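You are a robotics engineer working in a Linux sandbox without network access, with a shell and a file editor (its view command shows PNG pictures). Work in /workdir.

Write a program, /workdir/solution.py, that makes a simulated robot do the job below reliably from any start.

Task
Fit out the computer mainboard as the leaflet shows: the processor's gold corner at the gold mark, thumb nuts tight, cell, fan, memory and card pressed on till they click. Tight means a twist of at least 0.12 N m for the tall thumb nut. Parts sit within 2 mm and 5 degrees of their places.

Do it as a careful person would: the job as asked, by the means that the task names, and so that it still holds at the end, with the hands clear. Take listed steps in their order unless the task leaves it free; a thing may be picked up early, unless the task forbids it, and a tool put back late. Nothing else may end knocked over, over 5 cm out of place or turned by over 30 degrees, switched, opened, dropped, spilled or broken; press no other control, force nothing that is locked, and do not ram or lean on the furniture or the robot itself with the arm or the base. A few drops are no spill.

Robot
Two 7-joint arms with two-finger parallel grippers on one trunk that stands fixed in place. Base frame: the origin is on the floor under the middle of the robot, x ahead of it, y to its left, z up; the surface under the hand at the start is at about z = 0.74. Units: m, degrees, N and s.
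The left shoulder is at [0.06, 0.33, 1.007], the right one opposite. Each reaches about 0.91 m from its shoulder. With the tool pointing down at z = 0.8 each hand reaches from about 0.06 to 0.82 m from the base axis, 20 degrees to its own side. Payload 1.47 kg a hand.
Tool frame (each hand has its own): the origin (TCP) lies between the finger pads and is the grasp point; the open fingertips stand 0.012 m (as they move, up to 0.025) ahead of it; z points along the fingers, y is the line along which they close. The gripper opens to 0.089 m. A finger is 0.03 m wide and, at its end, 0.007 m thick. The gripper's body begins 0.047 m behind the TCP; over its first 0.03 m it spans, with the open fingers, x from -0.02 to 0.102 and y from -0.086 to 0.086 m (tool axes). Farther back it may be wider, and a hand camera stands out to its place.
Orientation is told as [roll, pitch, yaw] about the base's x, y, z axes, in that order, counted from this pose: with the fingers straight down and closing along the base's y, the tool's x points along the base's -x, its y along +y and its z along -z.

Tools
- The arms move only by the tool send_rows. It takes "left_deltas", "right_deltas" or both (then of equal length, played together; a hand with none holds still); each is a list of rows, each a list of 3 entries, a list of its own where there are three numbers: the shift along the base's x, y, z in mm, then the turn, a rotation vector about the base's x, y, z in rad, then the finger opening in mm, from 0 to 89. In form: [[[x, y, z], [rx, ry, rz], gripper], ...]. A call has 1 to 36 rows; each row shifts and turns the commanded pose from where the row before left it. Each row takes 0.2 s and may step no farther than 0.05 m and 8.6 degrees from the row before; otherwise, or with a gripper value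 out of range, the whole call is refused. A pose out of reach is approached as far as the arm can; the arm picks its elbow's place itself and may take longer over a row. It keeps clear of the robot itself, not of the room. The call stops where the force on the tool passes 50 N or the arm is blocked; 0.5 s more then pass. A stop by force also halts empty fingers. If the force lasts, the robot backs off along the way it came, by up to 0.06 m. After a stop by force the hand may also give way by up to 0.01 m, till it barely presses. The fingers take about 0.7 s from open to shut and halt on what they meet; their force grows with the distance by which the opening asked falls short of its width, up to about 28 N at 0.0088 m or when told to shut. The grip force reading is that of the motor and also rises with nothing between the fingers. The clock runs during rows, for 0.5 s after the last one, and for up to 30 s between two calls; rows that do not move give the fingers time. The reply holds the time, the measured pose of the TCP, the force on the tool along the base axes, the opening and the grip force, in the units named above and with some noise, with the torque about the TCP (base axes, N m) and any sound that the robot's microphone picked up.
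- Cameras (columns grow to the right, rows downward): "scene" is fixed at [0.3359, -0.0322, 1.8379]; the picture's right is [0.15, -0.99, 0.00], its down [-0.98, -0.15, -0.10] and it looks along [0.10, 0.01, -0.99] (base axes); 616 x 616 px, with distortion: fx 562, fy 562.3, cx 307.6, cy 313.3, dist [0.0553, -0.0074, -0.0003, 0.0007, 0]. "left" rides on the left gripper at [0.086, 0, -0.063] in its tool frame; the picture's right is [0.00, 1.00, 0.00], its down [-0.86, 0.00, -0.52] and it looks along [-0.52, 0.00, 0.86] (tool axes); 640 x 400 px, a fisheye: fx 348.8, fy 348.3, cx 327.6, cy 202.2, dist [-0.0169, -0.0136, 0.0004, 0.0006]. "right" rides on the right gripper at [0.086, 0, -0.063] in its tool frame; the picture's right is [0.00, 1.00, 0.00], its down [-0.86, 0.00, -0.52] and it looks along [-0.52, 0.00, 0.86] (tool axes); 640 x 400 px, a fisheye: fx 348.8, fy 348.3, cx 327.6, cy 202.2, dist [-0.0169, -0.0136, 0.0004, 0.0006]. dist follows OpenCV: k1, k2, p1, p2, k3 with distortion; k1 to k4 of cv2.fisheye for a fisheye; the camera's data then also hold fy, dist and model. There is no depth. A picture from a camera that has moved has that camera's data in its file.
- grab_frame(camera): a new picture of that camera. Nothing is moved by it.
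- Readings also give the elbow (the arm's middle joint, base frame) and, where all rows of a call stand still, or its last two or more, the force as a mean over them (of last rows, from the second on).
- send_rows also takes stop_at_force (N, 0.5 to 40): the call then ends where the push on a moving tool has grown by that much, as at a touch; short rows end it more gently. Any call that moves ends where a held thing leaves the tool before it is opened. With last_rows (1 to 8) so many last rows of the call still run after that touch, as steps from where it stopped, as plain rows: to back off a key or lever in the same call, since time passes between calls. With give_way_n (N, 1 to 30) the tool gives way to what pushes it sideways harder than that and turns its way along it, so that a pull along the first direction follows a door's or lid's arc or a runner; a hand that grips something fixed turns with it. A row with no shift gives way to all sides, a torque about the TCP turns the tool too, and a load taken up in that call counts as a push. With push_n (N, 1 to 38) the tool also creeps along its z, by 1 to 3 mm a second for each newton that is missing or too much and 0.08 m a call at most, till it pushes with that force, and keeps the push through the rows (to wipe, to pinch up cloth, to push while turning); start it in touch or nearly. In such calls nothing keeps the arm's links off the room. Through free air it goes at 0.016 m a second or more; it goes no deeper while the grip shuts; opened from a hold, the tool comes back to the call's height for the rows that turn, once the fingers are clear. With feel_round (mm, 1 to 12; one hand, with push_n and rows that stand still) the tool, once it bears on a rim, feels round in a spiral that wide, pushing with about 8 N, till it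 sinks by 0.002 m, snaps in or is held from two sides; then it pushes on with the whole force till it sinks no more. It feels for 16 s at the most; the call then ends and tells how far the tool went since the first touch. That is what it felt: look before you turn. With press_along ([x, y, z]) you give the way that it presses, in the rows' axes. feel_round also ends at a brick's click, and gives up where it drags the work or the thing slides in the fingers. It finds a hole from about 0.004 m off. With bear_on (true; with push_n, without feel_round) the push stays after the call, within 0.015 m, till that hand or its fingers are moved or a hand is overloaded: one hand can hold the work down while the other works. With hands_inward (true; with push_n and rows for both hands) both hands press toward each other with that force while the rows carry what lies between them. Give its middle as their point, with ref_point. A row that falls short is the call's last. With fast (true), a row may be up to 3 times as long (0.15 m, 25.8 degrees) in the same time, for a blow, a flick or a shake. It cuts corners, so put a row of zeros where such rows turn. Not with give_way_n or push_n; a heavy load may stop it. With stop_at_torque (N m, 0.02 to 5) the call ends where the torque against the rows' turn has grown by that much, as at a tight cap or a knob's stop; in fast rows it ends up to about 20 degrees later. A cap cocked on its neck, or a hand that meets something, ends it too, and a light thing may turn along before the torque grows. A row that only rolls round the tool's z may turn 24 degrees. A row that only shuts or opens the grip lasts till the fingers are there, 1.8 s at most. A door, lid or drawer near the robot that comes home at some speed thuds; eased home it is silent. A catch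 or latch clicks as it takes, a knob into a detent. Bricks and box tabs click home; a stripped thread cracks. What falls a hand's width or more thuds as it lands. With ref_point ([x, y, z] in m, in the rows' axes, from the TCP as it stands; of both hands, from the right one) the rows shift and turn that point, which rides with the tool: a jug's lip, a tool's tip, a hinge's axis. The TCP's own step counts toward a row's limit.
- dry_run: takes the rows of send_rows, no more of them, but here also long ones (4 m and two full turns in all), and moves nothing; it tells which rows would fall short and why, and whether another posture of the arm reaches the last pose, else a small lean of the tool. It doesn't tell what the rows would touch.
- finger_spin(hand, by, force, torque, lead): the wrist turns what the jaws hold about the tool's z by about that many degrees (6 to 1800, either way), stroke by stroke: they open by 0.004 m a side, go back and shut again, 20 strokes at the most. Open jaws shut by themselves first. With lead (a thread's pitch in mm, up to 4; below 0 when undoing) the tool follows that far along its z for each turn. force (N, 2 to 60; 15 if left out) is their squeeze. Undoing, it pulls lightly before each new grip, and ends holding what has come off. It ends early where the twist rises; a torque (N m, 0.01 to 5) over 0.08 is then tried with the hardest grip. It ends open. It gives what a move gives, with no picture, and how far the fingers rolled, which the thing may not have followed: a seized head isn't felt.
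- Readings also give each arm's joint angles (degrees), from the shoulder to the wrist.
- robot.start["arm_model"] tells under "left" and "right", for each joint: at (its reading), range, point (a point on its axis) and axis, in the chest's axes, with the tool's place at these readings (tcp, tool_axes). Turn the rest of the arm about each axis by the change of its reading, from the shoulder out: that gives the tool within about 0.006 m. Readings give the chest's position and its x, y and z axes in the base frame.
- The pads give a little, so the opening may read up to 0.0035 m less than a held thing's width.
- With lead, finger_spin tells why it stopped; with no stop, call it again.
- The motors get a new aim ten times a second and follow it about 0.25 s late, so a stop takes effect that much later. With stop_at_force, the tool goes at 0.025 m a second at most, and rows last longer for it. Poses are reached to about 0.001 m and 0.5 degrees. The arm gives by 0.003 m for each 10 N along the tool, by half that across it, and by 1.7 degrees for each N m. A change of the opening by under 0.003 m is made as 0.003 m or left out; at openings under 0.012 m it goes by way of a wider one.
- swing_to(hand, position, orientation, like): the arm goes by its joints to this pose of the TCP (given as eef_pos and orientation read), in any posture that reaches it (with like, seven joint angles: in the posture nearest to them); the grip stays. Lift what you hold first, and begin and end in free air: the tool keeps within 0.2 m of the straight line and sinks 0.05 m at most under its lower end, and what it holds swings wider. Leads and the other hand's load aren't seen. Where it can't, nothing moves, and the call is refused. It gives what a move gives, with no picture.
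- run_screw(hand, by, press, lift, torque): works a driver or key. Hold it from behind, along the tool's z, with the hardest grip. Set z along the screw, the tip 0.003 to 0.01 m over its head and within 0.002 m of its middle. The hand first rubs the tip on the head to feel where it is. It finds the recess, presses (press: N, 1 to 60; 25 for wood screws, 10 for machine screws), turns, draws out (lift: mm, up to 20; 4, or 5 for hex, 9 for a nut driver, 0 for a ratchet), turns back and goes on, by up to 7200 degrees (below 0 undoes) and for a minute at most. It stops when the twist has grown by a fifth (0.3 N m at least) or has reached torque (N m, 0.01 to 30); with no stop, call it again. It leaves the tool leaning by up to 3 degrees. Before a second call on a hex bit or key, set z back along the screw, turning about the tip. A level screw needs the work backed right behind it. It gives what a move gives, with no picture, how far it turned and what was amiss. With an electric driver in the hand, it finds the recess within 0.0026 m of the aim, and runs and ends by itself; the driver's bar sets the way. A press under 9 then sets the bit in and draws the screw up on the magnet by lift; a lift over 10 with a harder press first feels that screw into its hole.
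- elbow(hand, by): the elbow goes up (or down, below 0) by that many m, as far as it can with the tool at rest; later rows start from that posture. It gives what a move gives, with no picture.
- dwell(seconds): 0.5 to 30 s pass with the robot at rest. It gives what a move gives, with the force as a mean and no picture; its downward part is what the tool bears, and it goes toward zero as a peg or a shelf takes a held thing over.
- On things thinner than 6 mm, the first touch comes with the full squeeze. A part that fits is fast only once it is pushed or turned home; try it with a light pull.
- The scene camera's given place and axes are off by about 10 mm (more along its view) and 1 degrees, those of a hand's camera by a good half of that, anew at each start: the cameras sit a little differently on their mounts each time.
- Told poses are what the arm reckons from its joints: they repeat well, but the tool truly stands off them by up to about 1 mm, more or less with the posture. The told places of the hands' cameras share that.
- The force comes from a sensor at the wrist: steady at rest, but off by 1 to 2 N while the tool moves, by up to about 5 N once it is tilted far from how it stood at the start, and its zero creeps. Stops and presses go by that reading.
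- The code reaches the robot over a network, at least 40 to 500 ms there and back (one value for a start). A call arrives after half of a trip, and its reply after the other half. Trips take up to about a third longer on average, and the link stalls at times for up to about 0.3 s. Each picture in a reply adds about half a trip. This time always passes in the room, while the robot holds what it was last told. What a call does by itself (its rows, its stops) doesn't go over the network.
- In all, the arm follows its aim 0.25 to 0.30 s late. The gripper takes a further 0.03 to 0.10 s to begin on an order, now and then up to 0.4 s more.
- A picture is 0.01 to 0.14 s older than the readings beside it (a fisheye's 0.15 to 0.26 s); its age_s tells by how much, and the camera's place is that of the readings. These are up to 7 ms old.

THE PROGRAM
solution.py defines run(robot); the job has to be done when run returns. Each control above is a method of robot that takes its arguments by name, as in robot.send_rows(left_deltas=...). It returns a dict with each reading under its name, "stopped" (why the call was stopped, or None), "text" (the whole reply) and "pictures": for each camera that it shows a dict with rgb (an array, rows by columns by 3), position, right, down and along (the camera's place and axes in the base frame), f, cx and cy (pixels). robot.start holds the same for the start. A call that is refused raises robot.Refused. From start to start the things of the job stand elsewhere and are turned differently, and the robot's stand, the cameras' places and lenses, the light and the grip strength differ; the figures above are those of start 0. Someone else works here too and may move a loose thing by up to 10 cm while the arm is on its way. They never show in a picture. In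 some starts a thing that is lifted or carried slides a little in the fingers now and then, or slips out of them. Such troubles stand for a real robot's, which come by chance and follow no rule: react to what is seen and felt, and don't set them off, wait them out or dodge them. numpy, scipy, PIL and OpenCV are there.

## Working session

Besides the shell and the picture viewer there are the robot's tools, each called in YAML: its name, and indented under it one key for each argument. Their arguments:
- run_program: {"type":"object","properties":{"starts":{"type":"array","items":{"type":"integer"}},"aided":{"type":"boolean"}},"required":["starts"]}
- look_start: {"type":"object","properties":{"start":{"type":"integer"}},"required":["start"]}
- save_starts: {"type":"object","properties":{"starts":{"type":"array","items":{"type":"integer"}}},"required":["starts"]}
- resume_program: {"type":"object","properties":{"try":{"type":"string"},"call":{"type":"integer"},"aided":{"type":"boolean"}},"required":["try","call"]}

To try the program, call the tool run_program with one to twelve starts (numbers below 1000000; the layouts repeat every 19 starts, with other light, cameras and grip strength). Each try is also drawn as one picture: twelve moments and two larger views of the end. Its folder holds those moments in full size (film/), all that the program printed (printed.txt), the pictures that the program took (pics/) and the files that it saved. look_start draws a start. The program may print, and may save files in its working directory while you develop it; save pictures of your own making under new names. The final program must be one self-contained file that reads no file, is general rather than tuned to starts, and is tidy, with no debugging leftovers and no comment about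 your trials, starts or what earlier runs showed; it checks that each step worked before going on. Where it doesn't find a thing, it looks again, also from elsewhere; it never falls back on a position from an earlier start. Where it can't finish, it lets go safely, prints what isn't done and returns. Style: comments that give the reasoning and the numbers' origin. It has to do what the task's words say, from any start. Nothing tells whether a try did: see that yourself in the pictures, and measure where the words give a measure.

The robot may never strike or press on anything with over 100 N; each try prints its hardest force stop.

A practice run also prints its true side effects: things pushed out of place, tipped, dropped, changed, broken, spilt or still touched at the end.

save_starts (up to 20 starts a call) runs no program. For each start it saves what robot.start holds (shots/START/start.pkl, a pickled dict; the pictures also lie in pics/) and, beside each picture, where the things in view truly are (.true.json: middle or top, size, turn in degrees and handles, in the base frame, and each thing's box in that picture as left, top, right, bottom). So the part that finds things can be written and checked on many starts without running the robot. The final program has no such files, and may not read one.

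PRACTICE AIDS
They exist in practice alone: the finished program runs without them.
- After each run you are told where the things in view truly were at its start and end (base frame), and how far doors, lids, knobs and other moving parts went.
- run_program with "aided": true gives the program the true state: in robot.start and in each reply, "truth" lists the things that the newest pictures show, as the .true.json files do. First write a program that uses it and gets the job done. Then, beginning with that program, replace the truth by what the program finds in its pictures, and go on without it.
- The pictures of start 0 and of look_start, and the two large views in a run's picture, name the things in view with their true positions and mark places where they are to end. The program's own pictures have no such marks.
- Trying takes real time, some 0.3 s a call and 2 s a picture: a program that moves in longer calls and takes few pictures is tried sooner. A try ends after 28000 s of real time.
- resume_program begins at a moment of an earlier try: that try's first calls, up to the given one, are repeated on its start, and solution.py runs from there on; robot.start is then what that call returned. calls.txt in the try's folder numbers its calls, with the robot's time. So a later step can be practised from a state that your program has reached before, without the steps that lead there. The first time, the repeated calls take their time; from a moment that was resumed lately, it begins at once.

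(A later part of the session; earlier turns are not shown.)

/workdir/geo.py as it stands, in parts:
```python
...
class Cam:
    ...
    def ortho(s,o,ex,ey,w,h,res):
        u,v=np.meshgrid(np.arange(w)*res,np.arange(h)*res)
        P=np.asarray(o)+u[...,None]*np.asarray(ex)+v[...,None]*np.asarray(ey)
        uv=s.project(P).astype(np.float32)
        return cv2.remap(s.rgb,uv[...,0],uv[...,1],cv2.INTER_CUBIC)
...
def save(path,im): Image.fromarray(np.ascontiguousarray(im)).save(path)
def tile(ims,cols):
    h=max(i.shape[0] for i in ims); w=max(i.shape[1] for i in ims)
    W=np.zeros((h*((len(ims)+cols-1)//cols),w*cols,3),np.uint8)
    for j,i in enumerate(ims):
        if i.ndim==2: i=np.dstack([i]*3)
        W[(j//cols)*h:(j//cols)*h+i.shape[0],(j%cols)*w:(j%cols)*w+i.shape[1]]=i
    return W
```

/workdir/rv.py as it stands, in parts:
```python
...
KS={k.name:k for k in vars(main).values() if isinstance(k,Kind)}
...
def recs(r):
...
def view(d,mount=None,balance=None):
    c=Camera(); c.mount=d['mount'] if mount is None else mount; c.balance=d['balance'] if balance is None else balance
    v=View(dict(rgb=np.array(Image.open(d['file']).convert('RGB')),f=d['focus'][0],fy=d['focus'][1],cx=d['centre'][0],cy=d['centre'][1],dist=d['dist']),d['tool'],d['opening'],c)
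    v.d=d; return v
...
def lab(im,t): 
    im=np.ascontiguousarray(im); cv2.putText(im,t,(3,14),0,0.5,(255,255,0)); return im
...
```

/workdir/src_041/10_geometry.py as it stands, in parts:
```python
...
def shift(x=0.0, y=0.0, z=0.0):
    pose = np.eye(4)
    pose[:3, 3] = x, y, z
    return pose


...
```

```bash
cd /workdir && G='^@' W=190 ./lg 41_303 | awk '/PLAN proc/{n++} n>=1' | grep -v '@ PRINT\|@ pick_up\|@ release' | head -32; cat > k62.py <<'E'
from rv import *
ims=[]
for r,kind,pick in (('41_303','processor',(1,3)),('41_303','memory stick',(3,4)),('41_286','memory stick',(4,6))):
    R=recs(r); E=[d for d in R if 'examine' in d['stack']]
    k=KS[kind]
    if kind=='processor': ds=[E[3],E[5]]
    else:
        N=[d for d in E if 'nudge' in d['stack'] and len(d['mounted'])>=10]; ds=[N[1],N[3]]
    for d in ds: ims.append(lab(view(d).raw,r+' %d'%d['n']))
save('v/a.png',tile(ims,2))
E
python3 k62.py
```

```text
@ PLAN processor [559.4 254.4 754.] left g12(F w30 c0.0) cost 2.5 to [-18. 32. 3.1] 0s 23:58:14
@ examine processor [559.5 254.3 751.1] yaw -90.2 tilt 0.0 share 0.84 ev 186 rest 0 TRUE-mid [0.5 0.7 -0.3] tilt 0 yaw -90.0 moved [0. -0. -0.7] 1s
@ hold True 30.1 of 30.2 [-0.3 0. -0.6]
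@ insert
@ setback the processor has slipped out of the fingers
@ seek processor [675.8 70.7 791.6]
@ note True processor [675.9 70.7 758.1] yaw -93.0 tilt 0.0 share 0.66 ev 185 rest 3B TRUE-mid [0.1 0.3 1.7] tilt 0 yaw -93.0
@ find_on_board processor True 15s
@ PLAN processor [675.9 70.7 760.3] left g0(F w30 c0.0) cost 6.5 to [-18. 32. 3.1] 0s 23:58:53
@ examine processor [675.6 70.8 759.] yaw -93.3 tilt 0.0 share 0.70 ev 341 rest 3B TRUE-mid [0.4 0.2 0.8] tilt 0 yaw -93.0 moved [-0.3 0.1 0.9] 4s
@ hold False 20.5 of 30.2 
@ setback the fingers did not get hold of the processor
@ seek processor [675.6 70.8 761.2]
@ note True processor [675.5 70.4 758.] yaw -93.5 tilt 0.0 share 0.65 ev 178 rest 3B TRUE-mid [0.5 0.6 1.8] tilt 0 yaw -94.0
@ find_on_board processor True 17s
@ PLAN processor [675.5 70.4 760.2] left g12(F w30 c0.0) cost 6.5 to [-18. 32. 3.1] 0s 23:59:30
@ examine processor [674.9 70.4 759.3] yaw -93.7 tilt 0.0 share 0.69 ev 332 rest 3B TRUE-mid [1.1 0.6 0.5] tilt 0 yaw -94.0 moved [-0.6 -0. 1.3] 4s
@ hold False 20.5 of 30.2 
@ setback the fingers did not get hold of the processor
@ seek processor [674.9 70.4 761.5]
@ note True processor [675.7 71.6 757.9] yaw -93.3 tilt 0.0 share 0.71 ev 210 rest 3B TRUE-mid [0.3 0.4 1.9] tilt 0 yaw -93.0
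@ find_on_board processor True 15s
@ PLAN processor [675.7 71.6 760.1] left g24(F w30 c0.0) cost 6.9 to [-18. 32. 3.1] 0s 00:00:17
@ examine processor [675.2 71.1 759.3] yaw -93.6 tilt 0.0 share 0.73 ev 368 rest 3B TRUE-mid [0.8 0.9 0.5] tilt 0 yaw -93.0 moved [-0.4 -0.4 1.4] 4s
@ hold False 20.5 of 30.2 
@ setback the fingers did not get hold of the processor
@ seek processor [675.2 71.1 761.5]
@ note True processor [675.4 71.4 757.9] yaw -93.6 tilt 0.0 share 0.66 ev 185 rest 3B TRUE-mid [-0.4 0.6 1.9] tilt 0 yaw -94.0
@ find_on_board processor True 21s
@ reconsider
@ note True processor [675.3 71.3 758.1] yaw -93.8 tilt 0.0 share 0.68 ev 194 rest 3B TRUE-mid [-0.3 0.7 1.7] tilt 0 yaw -94.0
@ find_on_board processor True 20s
```

View /workdir/v/a.png

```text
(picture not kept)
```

```bash
cd /workdir && cat src/60_grips.py; sed -n 110,260p src/70_plan.py; sed -n 1,56p src/30_models.py
```

```text
# ---------------------------------------------------------------------------
# Ways to hold the parts
# ---------------------------------------------------------------------------


def gripper(opening, width=None):
    """The hand as boxes in the tool's frame, for all openings between these two."""
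    width = opening if width is None else width
    tip, inner, outer = max(tip_z(opening), tip_z(width)), width / 2, opening / 2
    finger = [box(-16, 16, inner, outer + 7, tip - 6, tip), box(-16, 16, inner, outer + 14, tip - 48, tip - 6),
              box(-20, 20, inner, outer + 45, -65, -25)]
    body = [box(-20, 20, -52, 52, -65, -47), box(-38, 38, -52, 52, -130, -65), box(30, 106, -22, 22, -130, -47),
            box(-45, 45, -45, 45, -290, -130)]
    return finger + [opposite(b) for b in finger] + body


# What a grip is good for: fitting the part, offering it to the other hand, or only shifting it.
# A makeshift holds less of the part, and is for getting it out of a tight place.
FIT, OFFER, SHIFT, MAKESHIFT = range(4)


class Grip:
    """The tool's pose in a part's frame. The jaws come in open by the play beyond the part's
    width, and the part rises so far between the pads. With feel, the fingertips go down till they
    touch, as there is little to take."""

    def __init__(self, pose, width, rise, play, use, cost, feel):
        self.pose, self.width, self.rise, self.play = pose, width, rise, play
        self.use, self.cost, self.feel = use, cost, feel
        self.open, self.release = width + play, width + min(play, 7)
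        self.shut = max(width - 10, 0)  # 8.8 mm short of the width gives the full force
        self.least, self.most = width - 3.5, width + 2  # the openings that show a hold; the pads give a little


def pinches(frame, yaws, leans, width, rise, play=12, use=FIT, cost=0.0, feel=False):
    """Grips from above the frame, with the lowest corner of the pads at the height of its origin.
    Leaning lengthens the arm's reach, but the pads then overlap the part, which rises above their
    corner, only in a wedge. That wedge's centre is put over the origin."""
    for yaw, lean in itertools.product(yaws, leans):
        ahead = np.clip(rise / 3 / np.tan(np.radians(lean + 1e-3)), 4, 15)
        before, after = frame @ turn(z=yaw), shift(x=-ahead) @ hand(0, lean) @ shift(15, 0, -tip_z(width))
        yield Grip(before @ after, width, rise, play, use, cost + lean / 6, feel)
        for aside in (0,) if lean else (0, -7, 7, -12, 12):
            pose = before @ shift(aside, 0, min(0.3 * rise, 2.5)) @ after
            yield Grip(pose, width, rise, min(play, 6), MAKESHIFT, cost + lean / 6 + abs(aside) / 9, feel)


def clutches(thing):
    """Grips for a part that lies askew. The jaws come down along one of its axes, round its middle
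    or an end, and shut on whatever is between them. As it may swing round, any opening will do."""
    points = thing.points
    for axis, aside, depth in itertools.product(thing.pose[:3, :3].T, (0, -0.42, 0.42), (0, 0.3, 0.55, 0.78)):
        length = np.ptp(points @ axis)
        if abs(axis[2]) > 0.8 or (aside and length < 70):
            continue
        frame = shift(*thing.middle + aside * length * axis) @ turn(z=np.degrees(np.arctan2(axis[1], axis[0])))
        x, y, z = apply(inv(frame), points).T
        y, z = y[np.abs(x) < 20], z[np.abs(x) < 20]
        tip = z.min() + max(0.8, depth * np.ptp(z))
        held = y[z > tip]
        # On a face that slopes up between them, the fingertips would slide off.
        slope = np.ptp(held) - np.ptp(y[z > min(tip + 3, z.max() - 0.1)])
        if np.ptp(held) < WIDE_OPEN - 12 and (slope < 2 or not depth) and (depth < 0.7 or z.max() - tip > 4):
            frame = inv(thing.pose) @ frame @ shift(0, (held.min() + held.max()) / 2, tip)
            cost = 5 * (depth + abs(aside))
            for grip in pinches(frame, ALONG_X, LEANS[:4], np.ptp(held), z.max() - tip, 12, SHIFT, cost, True):
                grip.shut, grip.least, grip.most = 0.0, 2.5, grip.open - 1
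                yield grip


LEANS = 0, 8, 16, 24, 32, 40
ALONG_X, ALONG_Y, ALL_ROUND = (0, 180), (90, 270), (0, 90, 180, 270)
ON_SIDE, OTHER_SIDE, CARD_FACE, CARD_BACK = turn(y=-90), turn(y=90), turn(x=-90), turn(x=90)
GRIPS = {
    # By its lid, with the fingertips on the green rim, so that they stay clear of the socket.
    # Where its edges stand free, it can be taken by them, from either side.
    PROCESSOR: [*pinches(shift(z=1.7), ALL_ROUND, (0, 4, 8, 16), 30.2, 2.7, play=4, feel=True),
                *pinches(shift(z=-2.5), ALL_ROUND, LEANS[:2], 37.5, 6, use=SHIFT),
                *pinches(over(3.3), ALL_ROUND, LEANS[:2], 37.5, 6, use=OFFER)],
    # The cell shoots out of the fingers unless they reach down to its foot. Two hands can hold its
    # rim at once if one of them uses only a corner of its pads. A leaning cell is taken across.
    CELL: [*pinches(shift(z=0.7), [0], LEANS[:2], 20, 2.7, feel=True),
           *pinches(shift(z=0.3), [0], LEANS[2:5], 20, 2.7, use=SHIFT, feel=True),
           *pinches(shift(3, 0, -2.5), [0], LEANS[4:], 20, 2.7, use=SHIFT),
           *pinches(over(2.7), [0], LEANS[:1], 20, 2.7, use=OFFER),
           *(grip for slant in range(30, 91, 15)
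             for grip in pinches(shift(z=1.6) @ turn(y=-slant) @ shift(z=-3.5), ALONG_X, [0], 20, 5, use=SHIFT))],
    # A toppled spacer is offered at the very edge of the pads, which leaves its other end free.
    SPACER: [*pinches(shift(z=5), [0], LEANS, 12, 7), *pinches(shift(z=8), [0], LEANS[:2], 12, 4, play=6, cost=4),
             *(grip for grip in pinches(shift(z=-10.5) @ ON_SIDE @ shift(z=-4), ALONG_X, LEANS[:1], 12, 10, 10, OFFER)
               if grip.use == OFFER),
             *pinches(shift(z=6) @ ON_SIDE @ shift(z=-4), ALL_ROUND, LEANS, 12, 10, 10, SHIFT)],
    SINK: [*pinches(shift(z=16), (0, 90), LEANS[:4], 55.5, 17, play=14)],
    # The knob is taken above the heat sink's pins. A lying nut is taken by its shaft, or failing
    # that by its knob or end to end, to be laid down at a better place.
    NUT: [*pinches(shift(z=35.5), [0], LEANS[:4], 17.7, 9.5, play=8.5),
          *pinches(shift(z=10) @ ON_SIDE @ shift(z=-3.8), ALONG_X, LEANS, 9.8, 8.7, 16, OFFER, feel=True),
          *pinches(shift(z=16) @ ON_SIDE @ shift(z=-3.8), ALONG_X, LEANS, 9.8, 8.7, 12, OFFER, 1, feel=True),
          *pinches(over(18), [0], LEANS[:4], 9.8, 18, 16, OFFER),
          *pinches(shift(z=39) @ ON_SIDE @ shift(z=-4), ALONG_X, LEANS, 17.7, 12, 12, SHIFT),
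          *pinches(shift(z=22.5) @ ON_SIDE @ shift(z=-2.5), ALONG_Y, LEANS, 45, 7, 14, SHIFT)],
    FAN: [*pinches(shift(z=3), [0], LEANS[:4], 55.8, 12, play=16),
          *(grip for frame in (over(12), shift(z=7.5) @ ON_SIDE @ shift(z=6))
            for grip in pinches(frame, ALONG_X, LEANS[:3], 55.8, 12, 16, OFFER))],
    # Only the thin ends of the fingers fit between two sticks on the board. A stick that lies
    # flat is taken by its edges, near an end so as to leave its middle to the other hand.
    STICK: [*pinches(shift(z=25), ALONG_Y, range(0, 33, 4), 6.8, 8.5, play=14),
            *pinches(shift(z=28), ALONG_Y, range(0, 33, 4), 6.8, 5.5, play=14, cost=0.5),
            *(grip for side in (ON_SIDE, OTHER_SIDE) for y, use in ((-42, OFFER), (42, OFFER), (0, SHIFT))
              for grip in pinches(shift(0, y, 16.75) @ side @ shift(z=-2.4), ALONG_Y,
                                  LEANS[:3], 33.5, 5.8, 12, use, feel=True))],
    # The card is fitted by its cooler and picked up by its port or, face down, by its edges.
    CARD: [*pinches(shift(8.3, 3.85, 35), ALONG_X, LEANS[:3], 9.3, 13, play=16),
           *pinches(shift(-47.6, 2.8, 30.6) @ CARD_FACE, ALONG_Y, LEANS[:4], 19.4, 11, 12, OFFER),
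           *pinches(shift(-39, 4, 30.6) @ CARD_FACE, ALONG_X, LEANS[:1], 17.1, 9, 12, OFFER, 2),
           *pinches(shift(8.3, 3, 34.2) @ CARD_FACE, ALONG_X, LEANS[:4], 27.9, 5.5, 12, SHIFT),
           *pinches(shift(8.3, 3.2, 34.2) @ CARD_FACE, ALONG_Y, LEANS[:4], 35.8, 5.3, 10, SHIFT),
           *pinches(shift(-38, 4.5, 26.2) @ CARD_BACK, ALONG_X, LEANS[:1], 52.4, 5, 14, OFFER)],
}
# The shut fingers, set flat on top of the cell. Only where the arm's reach demands it do they lean
# and press with an edge, since that can flip the cell.
FINGERTIPS = [Grip(shift(z=3.2) @ hand(0, lean) @ shift(15 * (lean > 0), 0, -tip_z(0)), 0, 0, 0, FIT, lean, False)
              for lean in LEANS[:3]]
    best = np.inf, None, None
    if room.max() < 2:
        return best
    own, other = offer.pose[:3, 2], holds[:, :3, 2]
    across = unit(own - other) * (1 if giver.name == 'right' else -1)
    down = unit(np.cross(np.cross(across, own + other - 0.01 * offer.pose[:3, 0]), across))
    upright = np.tile(np.eye(4), (len(holds), 1, 1))
    upright[:, :3, :3] = np.stack([np.cross(across, -down), across, -down], 1)
    upright[:, :3, 3] = -np.einsum('nij,nj->ni', upright[:, :3, :3], (holds[:, :3, 3] + place_of(offer.pose)) / 2)
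    # Before the board's near edge both arms reach well, and nothing would fall on the board.
    for extra, (x, z, yaw) in enumerate(itertools.product((420, 470), (850, 900), (0, 25, -25))):
        poses = shift(x, 0, z) @ turn(z=yaw) @ upright
        cost = np.where(room < 2, np.inf, (10 - room) / 4 + extra / 10)
        for arm, tools, grip in (giver, poses @ offer.pose, offer), (taker, poses @ holds, hold):
            joints = arm.chain.solve([tools, tools @ shift(z=-80)]).reshape(2, -1, 7)
            cost += np.nan_to_num(np.maximum(np.abs(joints[..., 6]).max(0) - 100, 0) / 50, nan=np.inf)
            cost[gaps(solids(tools, gripper(grip.open)), obstacles).min((1, 2)) < 20] = np.inf
        if cost.min() < best[0]:
            best = cost.min(), poses[cost.argmin()], poses[cost.argmin()] @ kind.turns[cost.argmin()]
        if best[0] < (10 - room.max()) / 4 + 1:
            break
    return best


class Plan:
    """A part is taken at the start by an arm with a grip, perhaps handed over, and put down at
    the goal: its place on the board if the plan is final, else a better place on the table."""

    def __init__(self, cost, arm, grip, start, goal, handover=None, final=True):
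        self.cost, self.arm, self.grip, self.start, self.goal = cost, arm, grip, start, goal
        self.handover, self.final = handover, final


def direct_plan(kind, takes, puts, obstacles):
    """The easiest plan that joins one of the ways to take a part to one of those to fit it."""
    best = Plan(np.inf, *[None] * 4)
    for (arm, grip), (cost, start) in sorted(takes.items(), key=lambda item: item[1][0]):
        for (other, hold), (more, goal) in sorted(puts.items(), key=lambda item: item[1][0]):
            if cost + more >= best.cost:
                break
            if other is arm and hold is grip:
                best = Plan(cost + more, arm, grip, start, goal)
            elif other is not arm and grip.use == OFFER:
                passing, given, taken = meeting(arm, grip, other, hold, kind, obstacles)
                if cost + more + passing < best.cost:
                    best = Plan(cost + more + passing, arm, grip, start, goal, (hold, given, taken))
    return best


EASY_PLACE = 440, 0  # both arms reach it well


def free_spots(scene, but):
    """Places on the table within easy reach of both arms, those with the most room first."""
    spots = at_height(lattice(340, 560, -240, 240, 20).reshape(-1, 2), TABLE_Z)
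    probes = solids([shift(*spot) for spot in spots], [box(-1, 1, -1, 1, 1, 3)])
    room = gaps(probes, scene.solids(but)[1:], 90).min((1, 2))
    return spots[np.argsort(norm(spots[:, :2] - EASY_PLACE, axis=1) / 20 - room)]


def resting_place(scene, arm):
    """A pose in which the arm can lay down what it holds: as such a part lies, or else on its foot."""
    kind, spot = arm.load.kind, shift(*free_spots(scene, None)[0])
    for rest in [rest.pose for rest in kind.fallen] + [np.eye(4)]:
        poses = np.array([spot @ turn(z=yaw) @ rest @ turned for yaw in range(0, 360, 30) for turned in kind.turns])
        tools = shift(z=4) @ poses @ inv(arm.load.pose)
        cost = effort(arm, tools, gripper(arm.grip.open, arm.grip.width), scene.solids())
        if np.isfinite(cost.min()):
            return poses[cost.argmin()]
    # It is held so askew that none of these can be had.
    upright = spot @ hand(0) @ arm.load.pose
    return shift(z=TABLE_Z - heights(solids(upright, kind.shape.boxes))[0].min()) @ upright


DETOUR = 8.0  # the effort that putting a part down and taking it anew is worth


def plan_for(scene, arms, thing, places, only_aside=False):
    """The easiest plan to get this part to one of these places on the board, or None."""
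    kind, obstacles = thing.kind, scene.solids(but=thing)
    grips = [grip for grip in GRIPS[kind] if grip.use != MAKESHIFT]
    spot = shift(*free_spots(scene, thing)[0])
    upside_down = tilt_of(thing.pose) > 140
    if upside_down:  # it is turned over from hand to hand, and laid down to be looked at anew
        goals = [spot @ shift(z=3) @ turn(z=yaw) for yaw in range(0, kind.symmetry, 45)]
        puts = choices(arms, kind, goals, [grip for grip in grips if grip.use != OFFER and not grip.feel], obstacles)
    else:
        puts = choices(arms, kind, scene.board @ places, [grip for grip in grips if grip.use == FIT], obstacles, True)
    askew = list(clutches(thing))
    for at_hand in grips, [grip for grip in GRIPS[kind] if grip.use == MAKESHIFT], askew:
        takes = choices(arms, kind, [thing.pose], at_hand, obstacles, snags=scene.snags)
        best = direct_plan(kind, {} if only_aside or thing.rest.leaning else takes, puts, obstacles)
        best.final = not upside_down
        for (arm, grip), (cost, start) in sorted(takes.items(), key=lambda item: item[1][0])[:3]:
            if cost + DETOUR >= best.cost:
                break
            # The part keeps the side up that it has. What is clutched comes flat only when it is let go.
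            flat = thing.rest.pose @ inv(thing.pose) @ start
            lying = shift(*-thing.middle[:2], -np.min(heights(thing.solids))) @ start if at_hand is askew else flat
            for yaw in range(0, 360, 45):
                goal = spot @ turn(z=yaw) @ lying
                tool = shift(z=0.5) @ goal @ grip.pose
                down = effort(arm, tool[None], gripper(grip.open, grip.width), obstacles)[0]
                if cost + down + DETOUR < best.cost:
                    at_rest = spot if thing.rest.leaning else spot @ turn(z=yaw) @ flat
                    onward = direct_plan(kind, choices(arms, kind, [at_rest], grips, obstacles), puts, obstacles)
                    # An upright stick would fall over on the table, which costs a hand-over.
                    total = cost + down + onward.cost + DETOUR * (3 if kind is STICK and tilt_of(goal) < 45 else 1)
                    if total < best.cost:
                        best = Plan(total, arm, grip, start, goal, final=False)
        if np.isfinite(best.cost):
            return best
    return None


def nudge_for(scene, arms, thing):
    """The best way to push a part that no hand can take, or to tip it over, with a fingertip:
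    the arm, its opening, and the tool's first and last pose. None if there is no way."""
    obstacles = scene.solids(but=thing)
    bottom, top = np.min(heights(thing.solids)), np.max(heights(thing.solids))
    levels = bottom + 1.5, (bottom + top) / 2, top - 3
    walls = obstacles[heights(obstacles)[1] > bottom + 4]
    best, back = (np.inf, None), np.arange(2, 110, 2.0)
    for bearing in range(0, 360, 15):
        ahead = turn(z=bearing)[:3, 0]
        path = np.array([shift(*by * ahead) @ thing.pose for by in range(0, 31, 5)])
        room = gaps(solids(path, thing.kind.shape.boxes), walls, 20).min((1, 2))
        steps = np.cumprod(room > min(room[0], 0) - 1).sum() - 1
        if steps < 2:
            continue
        # Room is what it is pushed for, but it is not to be pushed out of the arms' reach.
        gain = room[steps] - 0.2 * max(0, norm(path[steps, :2, 3] - EASY_PLACE) - 200)
        gain -= np.ptp(thing.points @ ahead) / 20  # it tips most easily across its narrow side
        for yaw, opening, z in itertools.product(ALL_ROUND, (0, 40, WIDE_OPEN), levels):
            # The fingertip is drawn back from the part's middle till it is clear of it.
            fingertip = shift(0, (opening / 2 + 3.5) * (opening > 0), tip_z(opening))
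            tool = shift(*thing.middle[:2], z) @ hand(bearing + yaw) @ inv(fingertip)
            tools = np.tile(tool, (len(back), 1, 1))
            tools[:, :3, 3] -= back[:, None] * ahead
            first = tools[(gaps(solids(tools, gripper(opening)), thing.solids, 2).min((1, 2)) > 1.5).argmax()]
            way = np.array([shift(*by * ahead) @ first for by in np.linspace(0, 5 * steps + 2, 4)])
            # A fingertip that would only just meet the part may well miss it.
            bite = min(-gaps(solids(way, gripper(opening)), thing.solids, 2).min(), 7)
            handicap = 6 * sum(apart(first, snag)[0] < 8 for snag in scene.snags) - gain - bite
            for arm in arms:
                if bite > 1 and handicap < best[0]:
                    cost = effort(arm, way, gripper(opening), obstacles).max() + handicap
                    if cost < best[0]:
                        best = cost, (arm, opening, way[0], way[-1])
    return best[1]
# ---------------------------------------------------------------------------
# The things, as measured in calibrated close-ups
# ---------------------------------------------------------------------------

TABLE_Z = 740.0
TRAY = 16.4  # from the table to the board's green top, whose middle is the board's origin
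SOCKET = np.array([-18.0, 32.0])
STUDS = [SOCKET + (x, y) for y in (37.5, -37.5) for x in (37.5, -37.5)]
STUD_TOP = 26.0
HOLDER = np.array([-58.0, -42.0])
MEMORY_SLOTS = (54.0, 73.0)
CARD_SLOT = -78.0


def board_shape():
    shape = Shape(box(-106, 106, -106, 106, -TRAY, 0), box(-95, -78, -12, 85, 0, 27), box(83, 94, -31, 23, 0, 12),
                  box(-20, 14, -52, -28, 0, 8), box(-72, -64, 6, 59, 0, 7), box(-47, 9, 79, 87, 0, 5),
                  box(-71, 25, -82, -74, 0, 7), box(33, 47, -79, -57, 0, 6.5), box(-38, 2, 12, 52, 0, 2.9),
                  *(box(x - 2, x + 2, -49, -35, 0, 2.4) for x in (-68, -48)),
                  *(box(-66, -50, y - 3, y + 3, 0, 2.4) for y in (-51, -33)),
                  *(box(x - 3.6, x + 3.6, -50, 95, 0, 6.2) for x in MEMORY_SLOTS),
                  *(box(x - 2.5, x + 2.5, y - 2.5, y + 2.5, 0, STUD_TOP) for x, y in STUDS))
    shape.prism(square(0, 0, 94.8), -1.6, 0, GREEN, 6)
    shape.patch([(-49.2, 0.8), (-37.5, 0.8), (-49.2, 12.5)], 0, GOLD, 1.5)
    shape.patch(square(*SOCKET, 17.7), 3.1, GOLD, 2.5).patch(square(*SOCKET, 5.5), 3.1, -GOLD)
    shape.prism(circle(*HOLDER, 12.1), 0, 2.9, -GREEN).patch(rect(-63.2, -52.8, -44.2, -39.8), 1, LIGHT, 1.5)
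    for x, y in [(-68, 10 + 9 * k) for k in range(6)] + [(36, -60), (44, -68), (36, -76)]:
        shape.patch(circle(x, y, 3.15, 12), 6.5, LIGHT)
    for chip in square(62, -77, 7), rect(74, 81, -80, -72), rect(22, 32, -44, -36), square(-79.5, -55.5, 4.5):
        shape.prism(chip, 0, 0.8, -GREEN)
    shape.patch(rect(83.3, 93.6, -30.5, 22.5), 11.8, LIGHT, 3)
    for x in MEMORY_SLOTS:
        shape.patch(rect(x - 3.75, x + 3.75, 90.7, 95.1), 9.6, LIGHT, 1.5)
    shape.patch(rect(-70.7, -66.4, -81.8, -74.2), 9.6, LIGHT, 1.5)
    shape.prism(rect(-66.4, 24.9, -81.7, -74.3), 0, 6.7, BLUE, 4).prism(rect(-20.2, 14.1, -51.7, -28.3), 0, 8, BLUE, 3)
    return shape


BOARD = board_shape()


# Each part has its origin in the middle of its foot, and the board's axes when it is fitted.


def processor_shape():
    shape = Shape(box(-18.75, 18.75, -18.75, 18.75, 0, 1.3), box(-15, 15, -15, 15, 0, 4.4))
    shape.prism(square(0, 0, 18.75), 0, 1.3, GREEN).patch(square(0, 0, 15.1), 4.4, LIGHT)
    shape.add(Shape().patch(square(0, 0, 18.75), 0, ANY), over(0))
    shape.patch([(-14, -14), (-6, -14), (-14, -6)], 4.4, GOLD, 1)
    return shape.patch([(-18.8, -18.8), (-9, -18.8), (-18.8, -9)], 1.3, GOLD, 1.5)


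def cell_shape():
    face = Shape().patch(circle(0, 0, 10.1), 3.2, ANY)
    return Shape(*disc(10, 0, 3.2)).add(face, np.eye(4)).add(face, over(3.2))
```

```bash
cd /workdir && W=200 ./lg 41_303 | awk '/PLAN proc/{n++} n==2' | sed -n 1,18p | cut -c1-170; echo; for r in 41_286 41_303; do W=230 ./lg $r | awk '/DONE memory/{m++} m>=1' | grep -A6 '^@ nudge' | grep "'F'" | head -14; echo; done; grep -n "stk has slipped\|stick has slipped" -B4 runs/041_start303/log.txt runs/041_start286/log.txt | cut -c1-200 | head -24; grep -n "^@ PLAN NUDGE" -B3 runs/041_start303/log.txt runs/041_start286/log.txt -m1 | cut -c1-100
```

```text
@ PLAN processor [675.9 70.7 760.3] left g0(F w30 c0.0) cost 6.5 to [-18. 32. 3.1] 0s 23:58:53
@ pick_up
#114 L swing -> [631.1,73.1,853.7] [0.0,-0.2,86.9] F [-0.1,0.6,0.4] T [-0.1,-0.02,-0.01] o19.5 0.1 
#115 L 3 [0. -0. -0.] g34.2 -> [631.3,73.2,853.9] [0.0,-0.2,86.9] F [-0.1,0.5,0.6] T [-0.08,-0.03,-0.01] o34.4 0.1 
#117 L 5 [44.9 -2.4 -25.] g34.2 -> [675.8,70.2,828.8] [0.0,-0.2,86.9] F [-0.1,0.1,0.2] T [-0.03,-0.02,-0.01] o34.4 0.1 
@ examine processor [675.6 70.8 759.] yaw -93.3 tilt 0.0 share 0.70 ev 341 rest 3B TRUE-mid [0.4 0.2 0.8] tilt 0 yaw -93.0 moved [-0.3 0.1 0.9] 4s
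#119 L 3 [-0.1 0.6 -8.8] g34.2 -> [676.0,71.5,820.2] [-0.2,0.1,86.9] F [-0.3,0.3,0.4] T [-0.06,-0.06,-0.01] o34.4 0.1 
#120 L 12 [-0.3 -0.7 -27.2] g34.2 {'F': 5} -> [676.0,70.7,793.2] [0.2,0.0,86.6] F [0.3,0.0,0.3] T [-0.01,0.03,-0.01] o34.4 0.0 
#121 L 19 [-0.3 0.1 -9.7] g34.2 {'F': 3} -> [676.2,70.5,786.2] [0.2,0.0,86.6] F [-0.2,-0.3,0.8] T [0.02,-0.05,-0.01] o34.4 0.0 ['stopped in row 16 (left hand): FORCE'] 
#122 L 3 [0. 0. 0.5] g34.2 -> [676.3,70.5,786.2] [0.2,0.1,86.6] F [-0.2,-0.1,0.4] T [0.01,-0.04,-0.01] o34.4 0.1 
#123 L 3 [0 0 0] g20.2 -> [675.8,69.7,788.4] [0.1,0.1,86.6] F [-1.1,0.0,4.0] T [0.01,-0.01,-0.03] o20.5 0.2 
@ hold False 20.5 of 30.2 
@ release 
#124 L 3 [0 0 0] g34.2 -> [675.1,70.4,786.3] [0.2,0.1,86.6] F [0.0,-0.1,0.3] T [0.01,-0.01,0.0] o34.4 0.1 
#125 L 4 [-0.5 0.3 43.3] g34.2 -> [674.8,71.1,829.7] [-0.1,0.1,86.8] F [0.3,0.3,0.5] T [-0.06,0.03,-0.01] o34.4 0.1 
@ setback the fingers did not get hold of the processor
@ PRINT the fingers did not get hold of the processor; trying again
@ seek processor [675.6 70.8 761.2]

#921 R 25 [0.2 -0.2 -44.8] g40.0 {'F': 4} -> [725.6,-133.3,791.2] [0.0,-0.1,0.0] F [0.4,0.8,-0.2] T [-0.09,0.09,-0.01] o40.0 0.0 
#922 R 24 [-31.8 -0. -1.] g40.0 {'F': 5} -> [715.1,-133.4,792.7] [0.0,-0.6,-0.2] F [1.4,0.5,-0.3] T [-0.08,0.04,-0.04] o40.0 0.0 ['stopped in row 11 (right hand): FORCE'] 
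#953 R 25 [-0.1 0.1 -45.2] g88.0 {'F': 4} -> [723.1,-157.0,778.2] [0.1,0.0,-0.4] F [0.9,0.8,1.5] T [-0.04,0.11,-0.02] o87.7 0.7 
#954 R 24 [-32.5 0.1 0.4] g88.0 {'F': 5} -> [714.9,-157.3,778.1] [0.2,-0.2,-0.6] F [2.4,0.8,0.1] T [-0.09,0.05,-0.11] o87.7 0.2 ['stopped in row 8 (right hand): FORCE'] 
#976 R 25 [-0.2 0.2 -44.6] g0.0 {'F': 4} -> [721.1,-110.0,791.5] [0.0,0.0,-90.0] F [0.6,0.8,-0.3] T [-0.09,0.11,-0.01] o0.0 20.4 
#977 R 24 [-31.9 0.1 -1.3] g0.0 {'F': 5} -> [709.2,-110.2,791.5] [0.5,0.0,-90.0] F [3.1,0.5,-0.3] T [-0.09,0.09,0.01] o0.0 20.5 ['stopped in row 12 (right hand): FORCE'] 
#999 R 25 [-0.1 -0. -45.] g40.0 {'F': 4} -> [740.7,-109.8,788.6] [-0.2,0.1,89.9] F [0.2,1.3,0.0] T [-0.17,0.04,-0.01] o40.0 0.1 
#1000 R 24 [-32.2 -0.3 1.2] g40.0 {'F': 5} -> [714.3,-110.9,791.7] [0.0,-0.1,89.9] F [4.0,0.7,0.1] T [-0.14,0.05,0.03] o40.9 0.1 ['stopped in row 21 (right hand): FORCE'] 
#1022 R 25 [0.2 0. -44.8] g40.0 {'F': 4} -> [728.9,-110.5,794.1] [-0.1,0.2,165.0] F [0.7,1.1,-0.2] T [-0.14,0.12,-0.02] o40.0 0.2 
#1023 R 11 [-11.6 3. -1.5] g40.0 {'F': 5} -> [722.8,-109.6,793.9] [-0.2,0.7,165.1] F [1.3,1.4,-0.3] T [-0.2,0.05,0.0] o40.0 0.1 ['stopped in row 8 (right hand): FORCE'] 
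#1045 R 25 [0.2 -0.2 -45.3] g0.0 {'F': 4} -> [712.9,-109.8,791.6] [0.1,-0.1,-89.9] F [0.4,1.4,0.0] T [-0.2,0.06,-0.01] o0.0 22.7 
#1046 R 24 [-31.7 -0. 1.1] g0.0 {'F': 5} -> [708.7,-110.6,793.4] [0.7,-0.1,-89.9] F [3.3,0.9,-0.3] T [-0.18,0.07,0.02] o0.0 22.5 ['stopped in row 7 (right hand): FORCE'] 
#1068 R 25 [0.1 0.1 -45.3] g40.0 {'F': 4} -> [723.0,-133.5,789.5] [0.0,-0.1,-0.3] F [1.0,1.1,0.8] T [-0.11,0.07,-0.03] o40.0 0.4 
#1069 R 24 [-32.1 0.1 0.3] g40.0 {'F': 5} -> [715.5,-133.4,789.6] [-0.1,-0.1,-0.3] F [2.4,0.6,0.5] T [-0.12,0.08,-0.04] o40.0 0.0 ['stopped in row 8 (right hand): FORCE'] 

#1642 R 25 [0.4 -0.3 -45.2] g88.0 {'F': 4} -> [729.1,-85.2,770.5] [-0.1,0.0,-15.1] F [0.3,-0.5,0.9] T [0.03,0.04,-0.01] o88.0 0.1 
#1643 R 11 [-11.6 2.8 1.2] g88.0 {'F': 5} -> [717.6,-82.8,771.4] [-0.1,0.0,-15.1] F [0.1,-0.4,0.6] T [0.01,-0.01,-0.01] o88.0 0.0 
#1663 L 25 [0.3 -0.3 -45.5] g0.0 {'F': 4} -> [576.6,-17.3,792.9] [0.1,0.1,179.9] F [1.4,-0.7,-0.6] T [0.1,0.22,-0.01] o0.0 20.3 
#1664 L 24 [31.9 -0.2 0.9] g0.0 {'F': 5} -> [580.4,-17.4,792.6] [0.1,0.1,179.9] F [0.5,-0.5,-0.7] T [0.09,0.21,-0.02] o0.0 19.4 ['stopped in row 6 (left hand): FORCE'] 
#1682 L 25 [0.4 -0.1 -45.1] g88.0 {'F': 4} -> [577.5,-64.6,781.1] [-0.1,0.0,0.0] F [1.2,-0.8,-0.6] T [0.11,0.18,-0.02] o88.0 0.1 
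#1683 L 24 [31.7 -0.2 1.] g88.0 {'F': 5} -> [580.3,-64.4,780.9] [0.1,0.2,0.2] F [0.2,-1.1,-0.5] T [0.18,0.13,0.01] o88.0 0.2 ['stopped in row 6 (left hand): FORCE'] 
#1701 L 25 [0. 0.7 -45.4] g40.0 {'F': 4} -> [577.1,-40.9,793.0] [0.0,0.0,0.3] F [1.2,-0.9,-0.6] T [0.12,0.19,-0.03] o40.3 0.0 
#1702 L 24 [32. -0.1 0.7] g40.0 {'F': 5} -> [580.6,-40.9,793.1] [0.1,0.0,0.4] F [0.3,-0.5,-0.2] T [0.14,0.25,0.01] o40.3 0.1 ['stopped in row 5 (left hand): FORCE'] 
#1722 R 25 [0.4 -0.4 -45.1] g40.0 {'F': 4} -> [559.7,-17.6,792.3] [0.0,0.1,-89.9] F [-0.3,-0.5,1.0] T [0.01,-0.07,-0.01] o40.3 0.2 
#1723 R 24 [32. 0.1 1.2] g40.0 {'F': 5} -> [575.9,-16.6,792.3] [-0.5,0.0,-89.5] F [-3.5,-0.4,1.3] T [0.03,-0.03,0.04] o40.3 0.1 ['stopped in row 15 (right hand): FORCE'] 
#1747 L 25 [0.1 0.1 -44.8] g40.0 {'F': 4} -> [576.8,6.7,795.4] [-0.1,0.0,179.9] F [0.5,-0.6,-0.8] T [0.07,0.09,-0.01] o40.3 0.0 
#1748 L 17 [22. -0.1 -1.6] g40.0 {'F': 5} -> [580.6,6.4,794.8] [-0.1,0.0,179.9] F [1.1,-0.1,-0.8] T [0.0,0.17,-0.01] o40.3 0.1 ['stopped in row 6 (left hand): FORCE'] 
#1768 R 25 [0.3 -0.1 -45.1] g88.0 {'F': 4} -> [535.0,-16.7,781.6] [0.0,0.0,-90.3] F [0.1,-0.6,0.8] T [0.03,-0.01,-0.01] o87.7 0.0 
#1769 R 14 [17.2 -0. 0.9] g88.0 {'F': 5} -> [551.0,-16.8,782.7] [0.0,0.0,-90.2] F [-2.4,0.3,1.0] T [-0.05,-0.03,0.04] o87.7 0.1 

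runs/041_start303/log.txt-2171-#1619 pic right
runs/041_start303/log.txt-2172-@ board [643.   56.  756.4] yaw -93.6 tilt 0.0 0.74 of 127 [ 0.5 -0.1 -0.  -0.  -0.  -0. ]
runs/041_start303/log.txt-2173-@ slid? 0.16 mm 0.19 deg [ 0.2  0.  -0. ]
runs/041_start303/log.txt-2174-#1620 t=3511 R send_ 3 rows [ 0.1 -1.  -4.5] 0deg g0.0  -> [660.0, -18.6, 828.6] [-0.1, 0.0, 176.6] F [0.7, -0.4, 0.5] T [0.02, 0.09, -0.02] o0.0 23.1 q [27, 50, 1, 66, 
runs/041_start303/log.txt:2175:@ setback the memory stick has slipped out of the fingers
runs/041_start303/log.txt:2176:@ PRINT the memory stick has slipped out of the fingers; trying again
--
runs/041_start286/log.txt-1173-#899 t=1845 L swing   -> [329.9, 380.5, 980.4] [-0.2, 0.0, -180.0] F [0.9, -0.6, 0.1] T [0.05, 0.13, 0.01] o20.3 0.0 q [-11, -41, 0, 149, 0, 71, -11]  (1.2s)
runs/041_start286/log.txt-1174-#900 t=1847 L send_ 3 rows [-0. -0.  0.] 0deg g20.0  -> [330.0, 380.3, 980.3] [-0.1, 0.0, 179.9] F [0.9, -0.8, 0.0] T [0.09, 0.15, 0.01] o20.3 0.1 q [-11, -40, 0, 149, 0
runs/041_start286/log.txt-1175-#901 t=1848 R send_ 3 rows [-0.8  0.4 24.4] 0deg g0.0  -> [449.2, -29.8, 889.1] [0.1, -0.1, -179.9] F [0.5, 0.6, -0.6] T [-0.07, 0.11, -0.01] o6.8 27.6 q [36, 9, 2, 119,
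runs/041_start286/log.txt-1176-#902 t=1851 R swing   -> [639.2, -109.0, 888.8] [0.2, -0.2, -179.9] F [0.1, 0.9, -0.6] T [-0.13, 0.05, -0.02] o0.0 22.3 q [21, 33, 0, 84, 0, 63, 21] ['stopped (right han
runs/041_start286/log.txt:1177:@ setback the memory stick has slipped out of the fingers
runs/041_start286/log.txt:1178:@ PRINT the memory stick has slipped out of the fingers; trying again
runs/041_start303/log.txt-252-@ note True processor [675.3  71.3 758.1] yaw -93.8 tilt 0.0 share 0.6
runs/041_start303/log.txt-253-@ find_on_board processor True 20s
runs/041_start303/log.txt-254-@ reconsidered ['processor [675.4  71.4 757.9] yaw -93.6 tilt 0.0 shar
runs/041_start303/log.txt:255:@ PLAN NUDGE processor [675.4  71.4 757.9] yaw -93.6 tilt 0.0 share 0.
--
runs/041_start286/log.txt-1189-#911 pic left
runs/041_start286/log.txt-1190-@ note True memory stick [ 639.8 -126.1  767.7] yaw -65.3 tilt 88.2 s
runs/041_start286/log.txt-1191-@ find_on_board memory stick True 36s
runs/041_start286/log.txt:1192:@ PLAN NUDGE memory stick [ 639.8 -126.1  767.7] yaw -65.3 tilt 88.2 
```

```bash
cd /workdir && cat > k63.py <<'E'
from rv import *
R=recs('41_303'); V=[view(d) for d in R if d['board'] is not None and not d['mounted']][4:]
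R=[d for d in R if 'examine' in d['stack']][2:8]
ims=[]
for d in R[:4]:
    v=view(d); B=d['board']
    ims.append(ortho(v,B@shift(z=6.2),40,100,-65,-25,0.15,10,'z6.2 %d'%d['n']))
for d in R[:4]:
    v=view(d); B=d['board']
    ims.append(ortho(v,B@shift(z=6.2),40,100,70,110,0.15,10,'z6.2'))
for d in R[:4]:
    v=view(d); B=d['board']
    ims.append(ortho(v,B@shift(z=4.4),-48,12,8,56,0.15,10,'z4.4'))
save('v/a.png',tile(ims,4))
E
python3 k63.py
```

```text
(no output)
```

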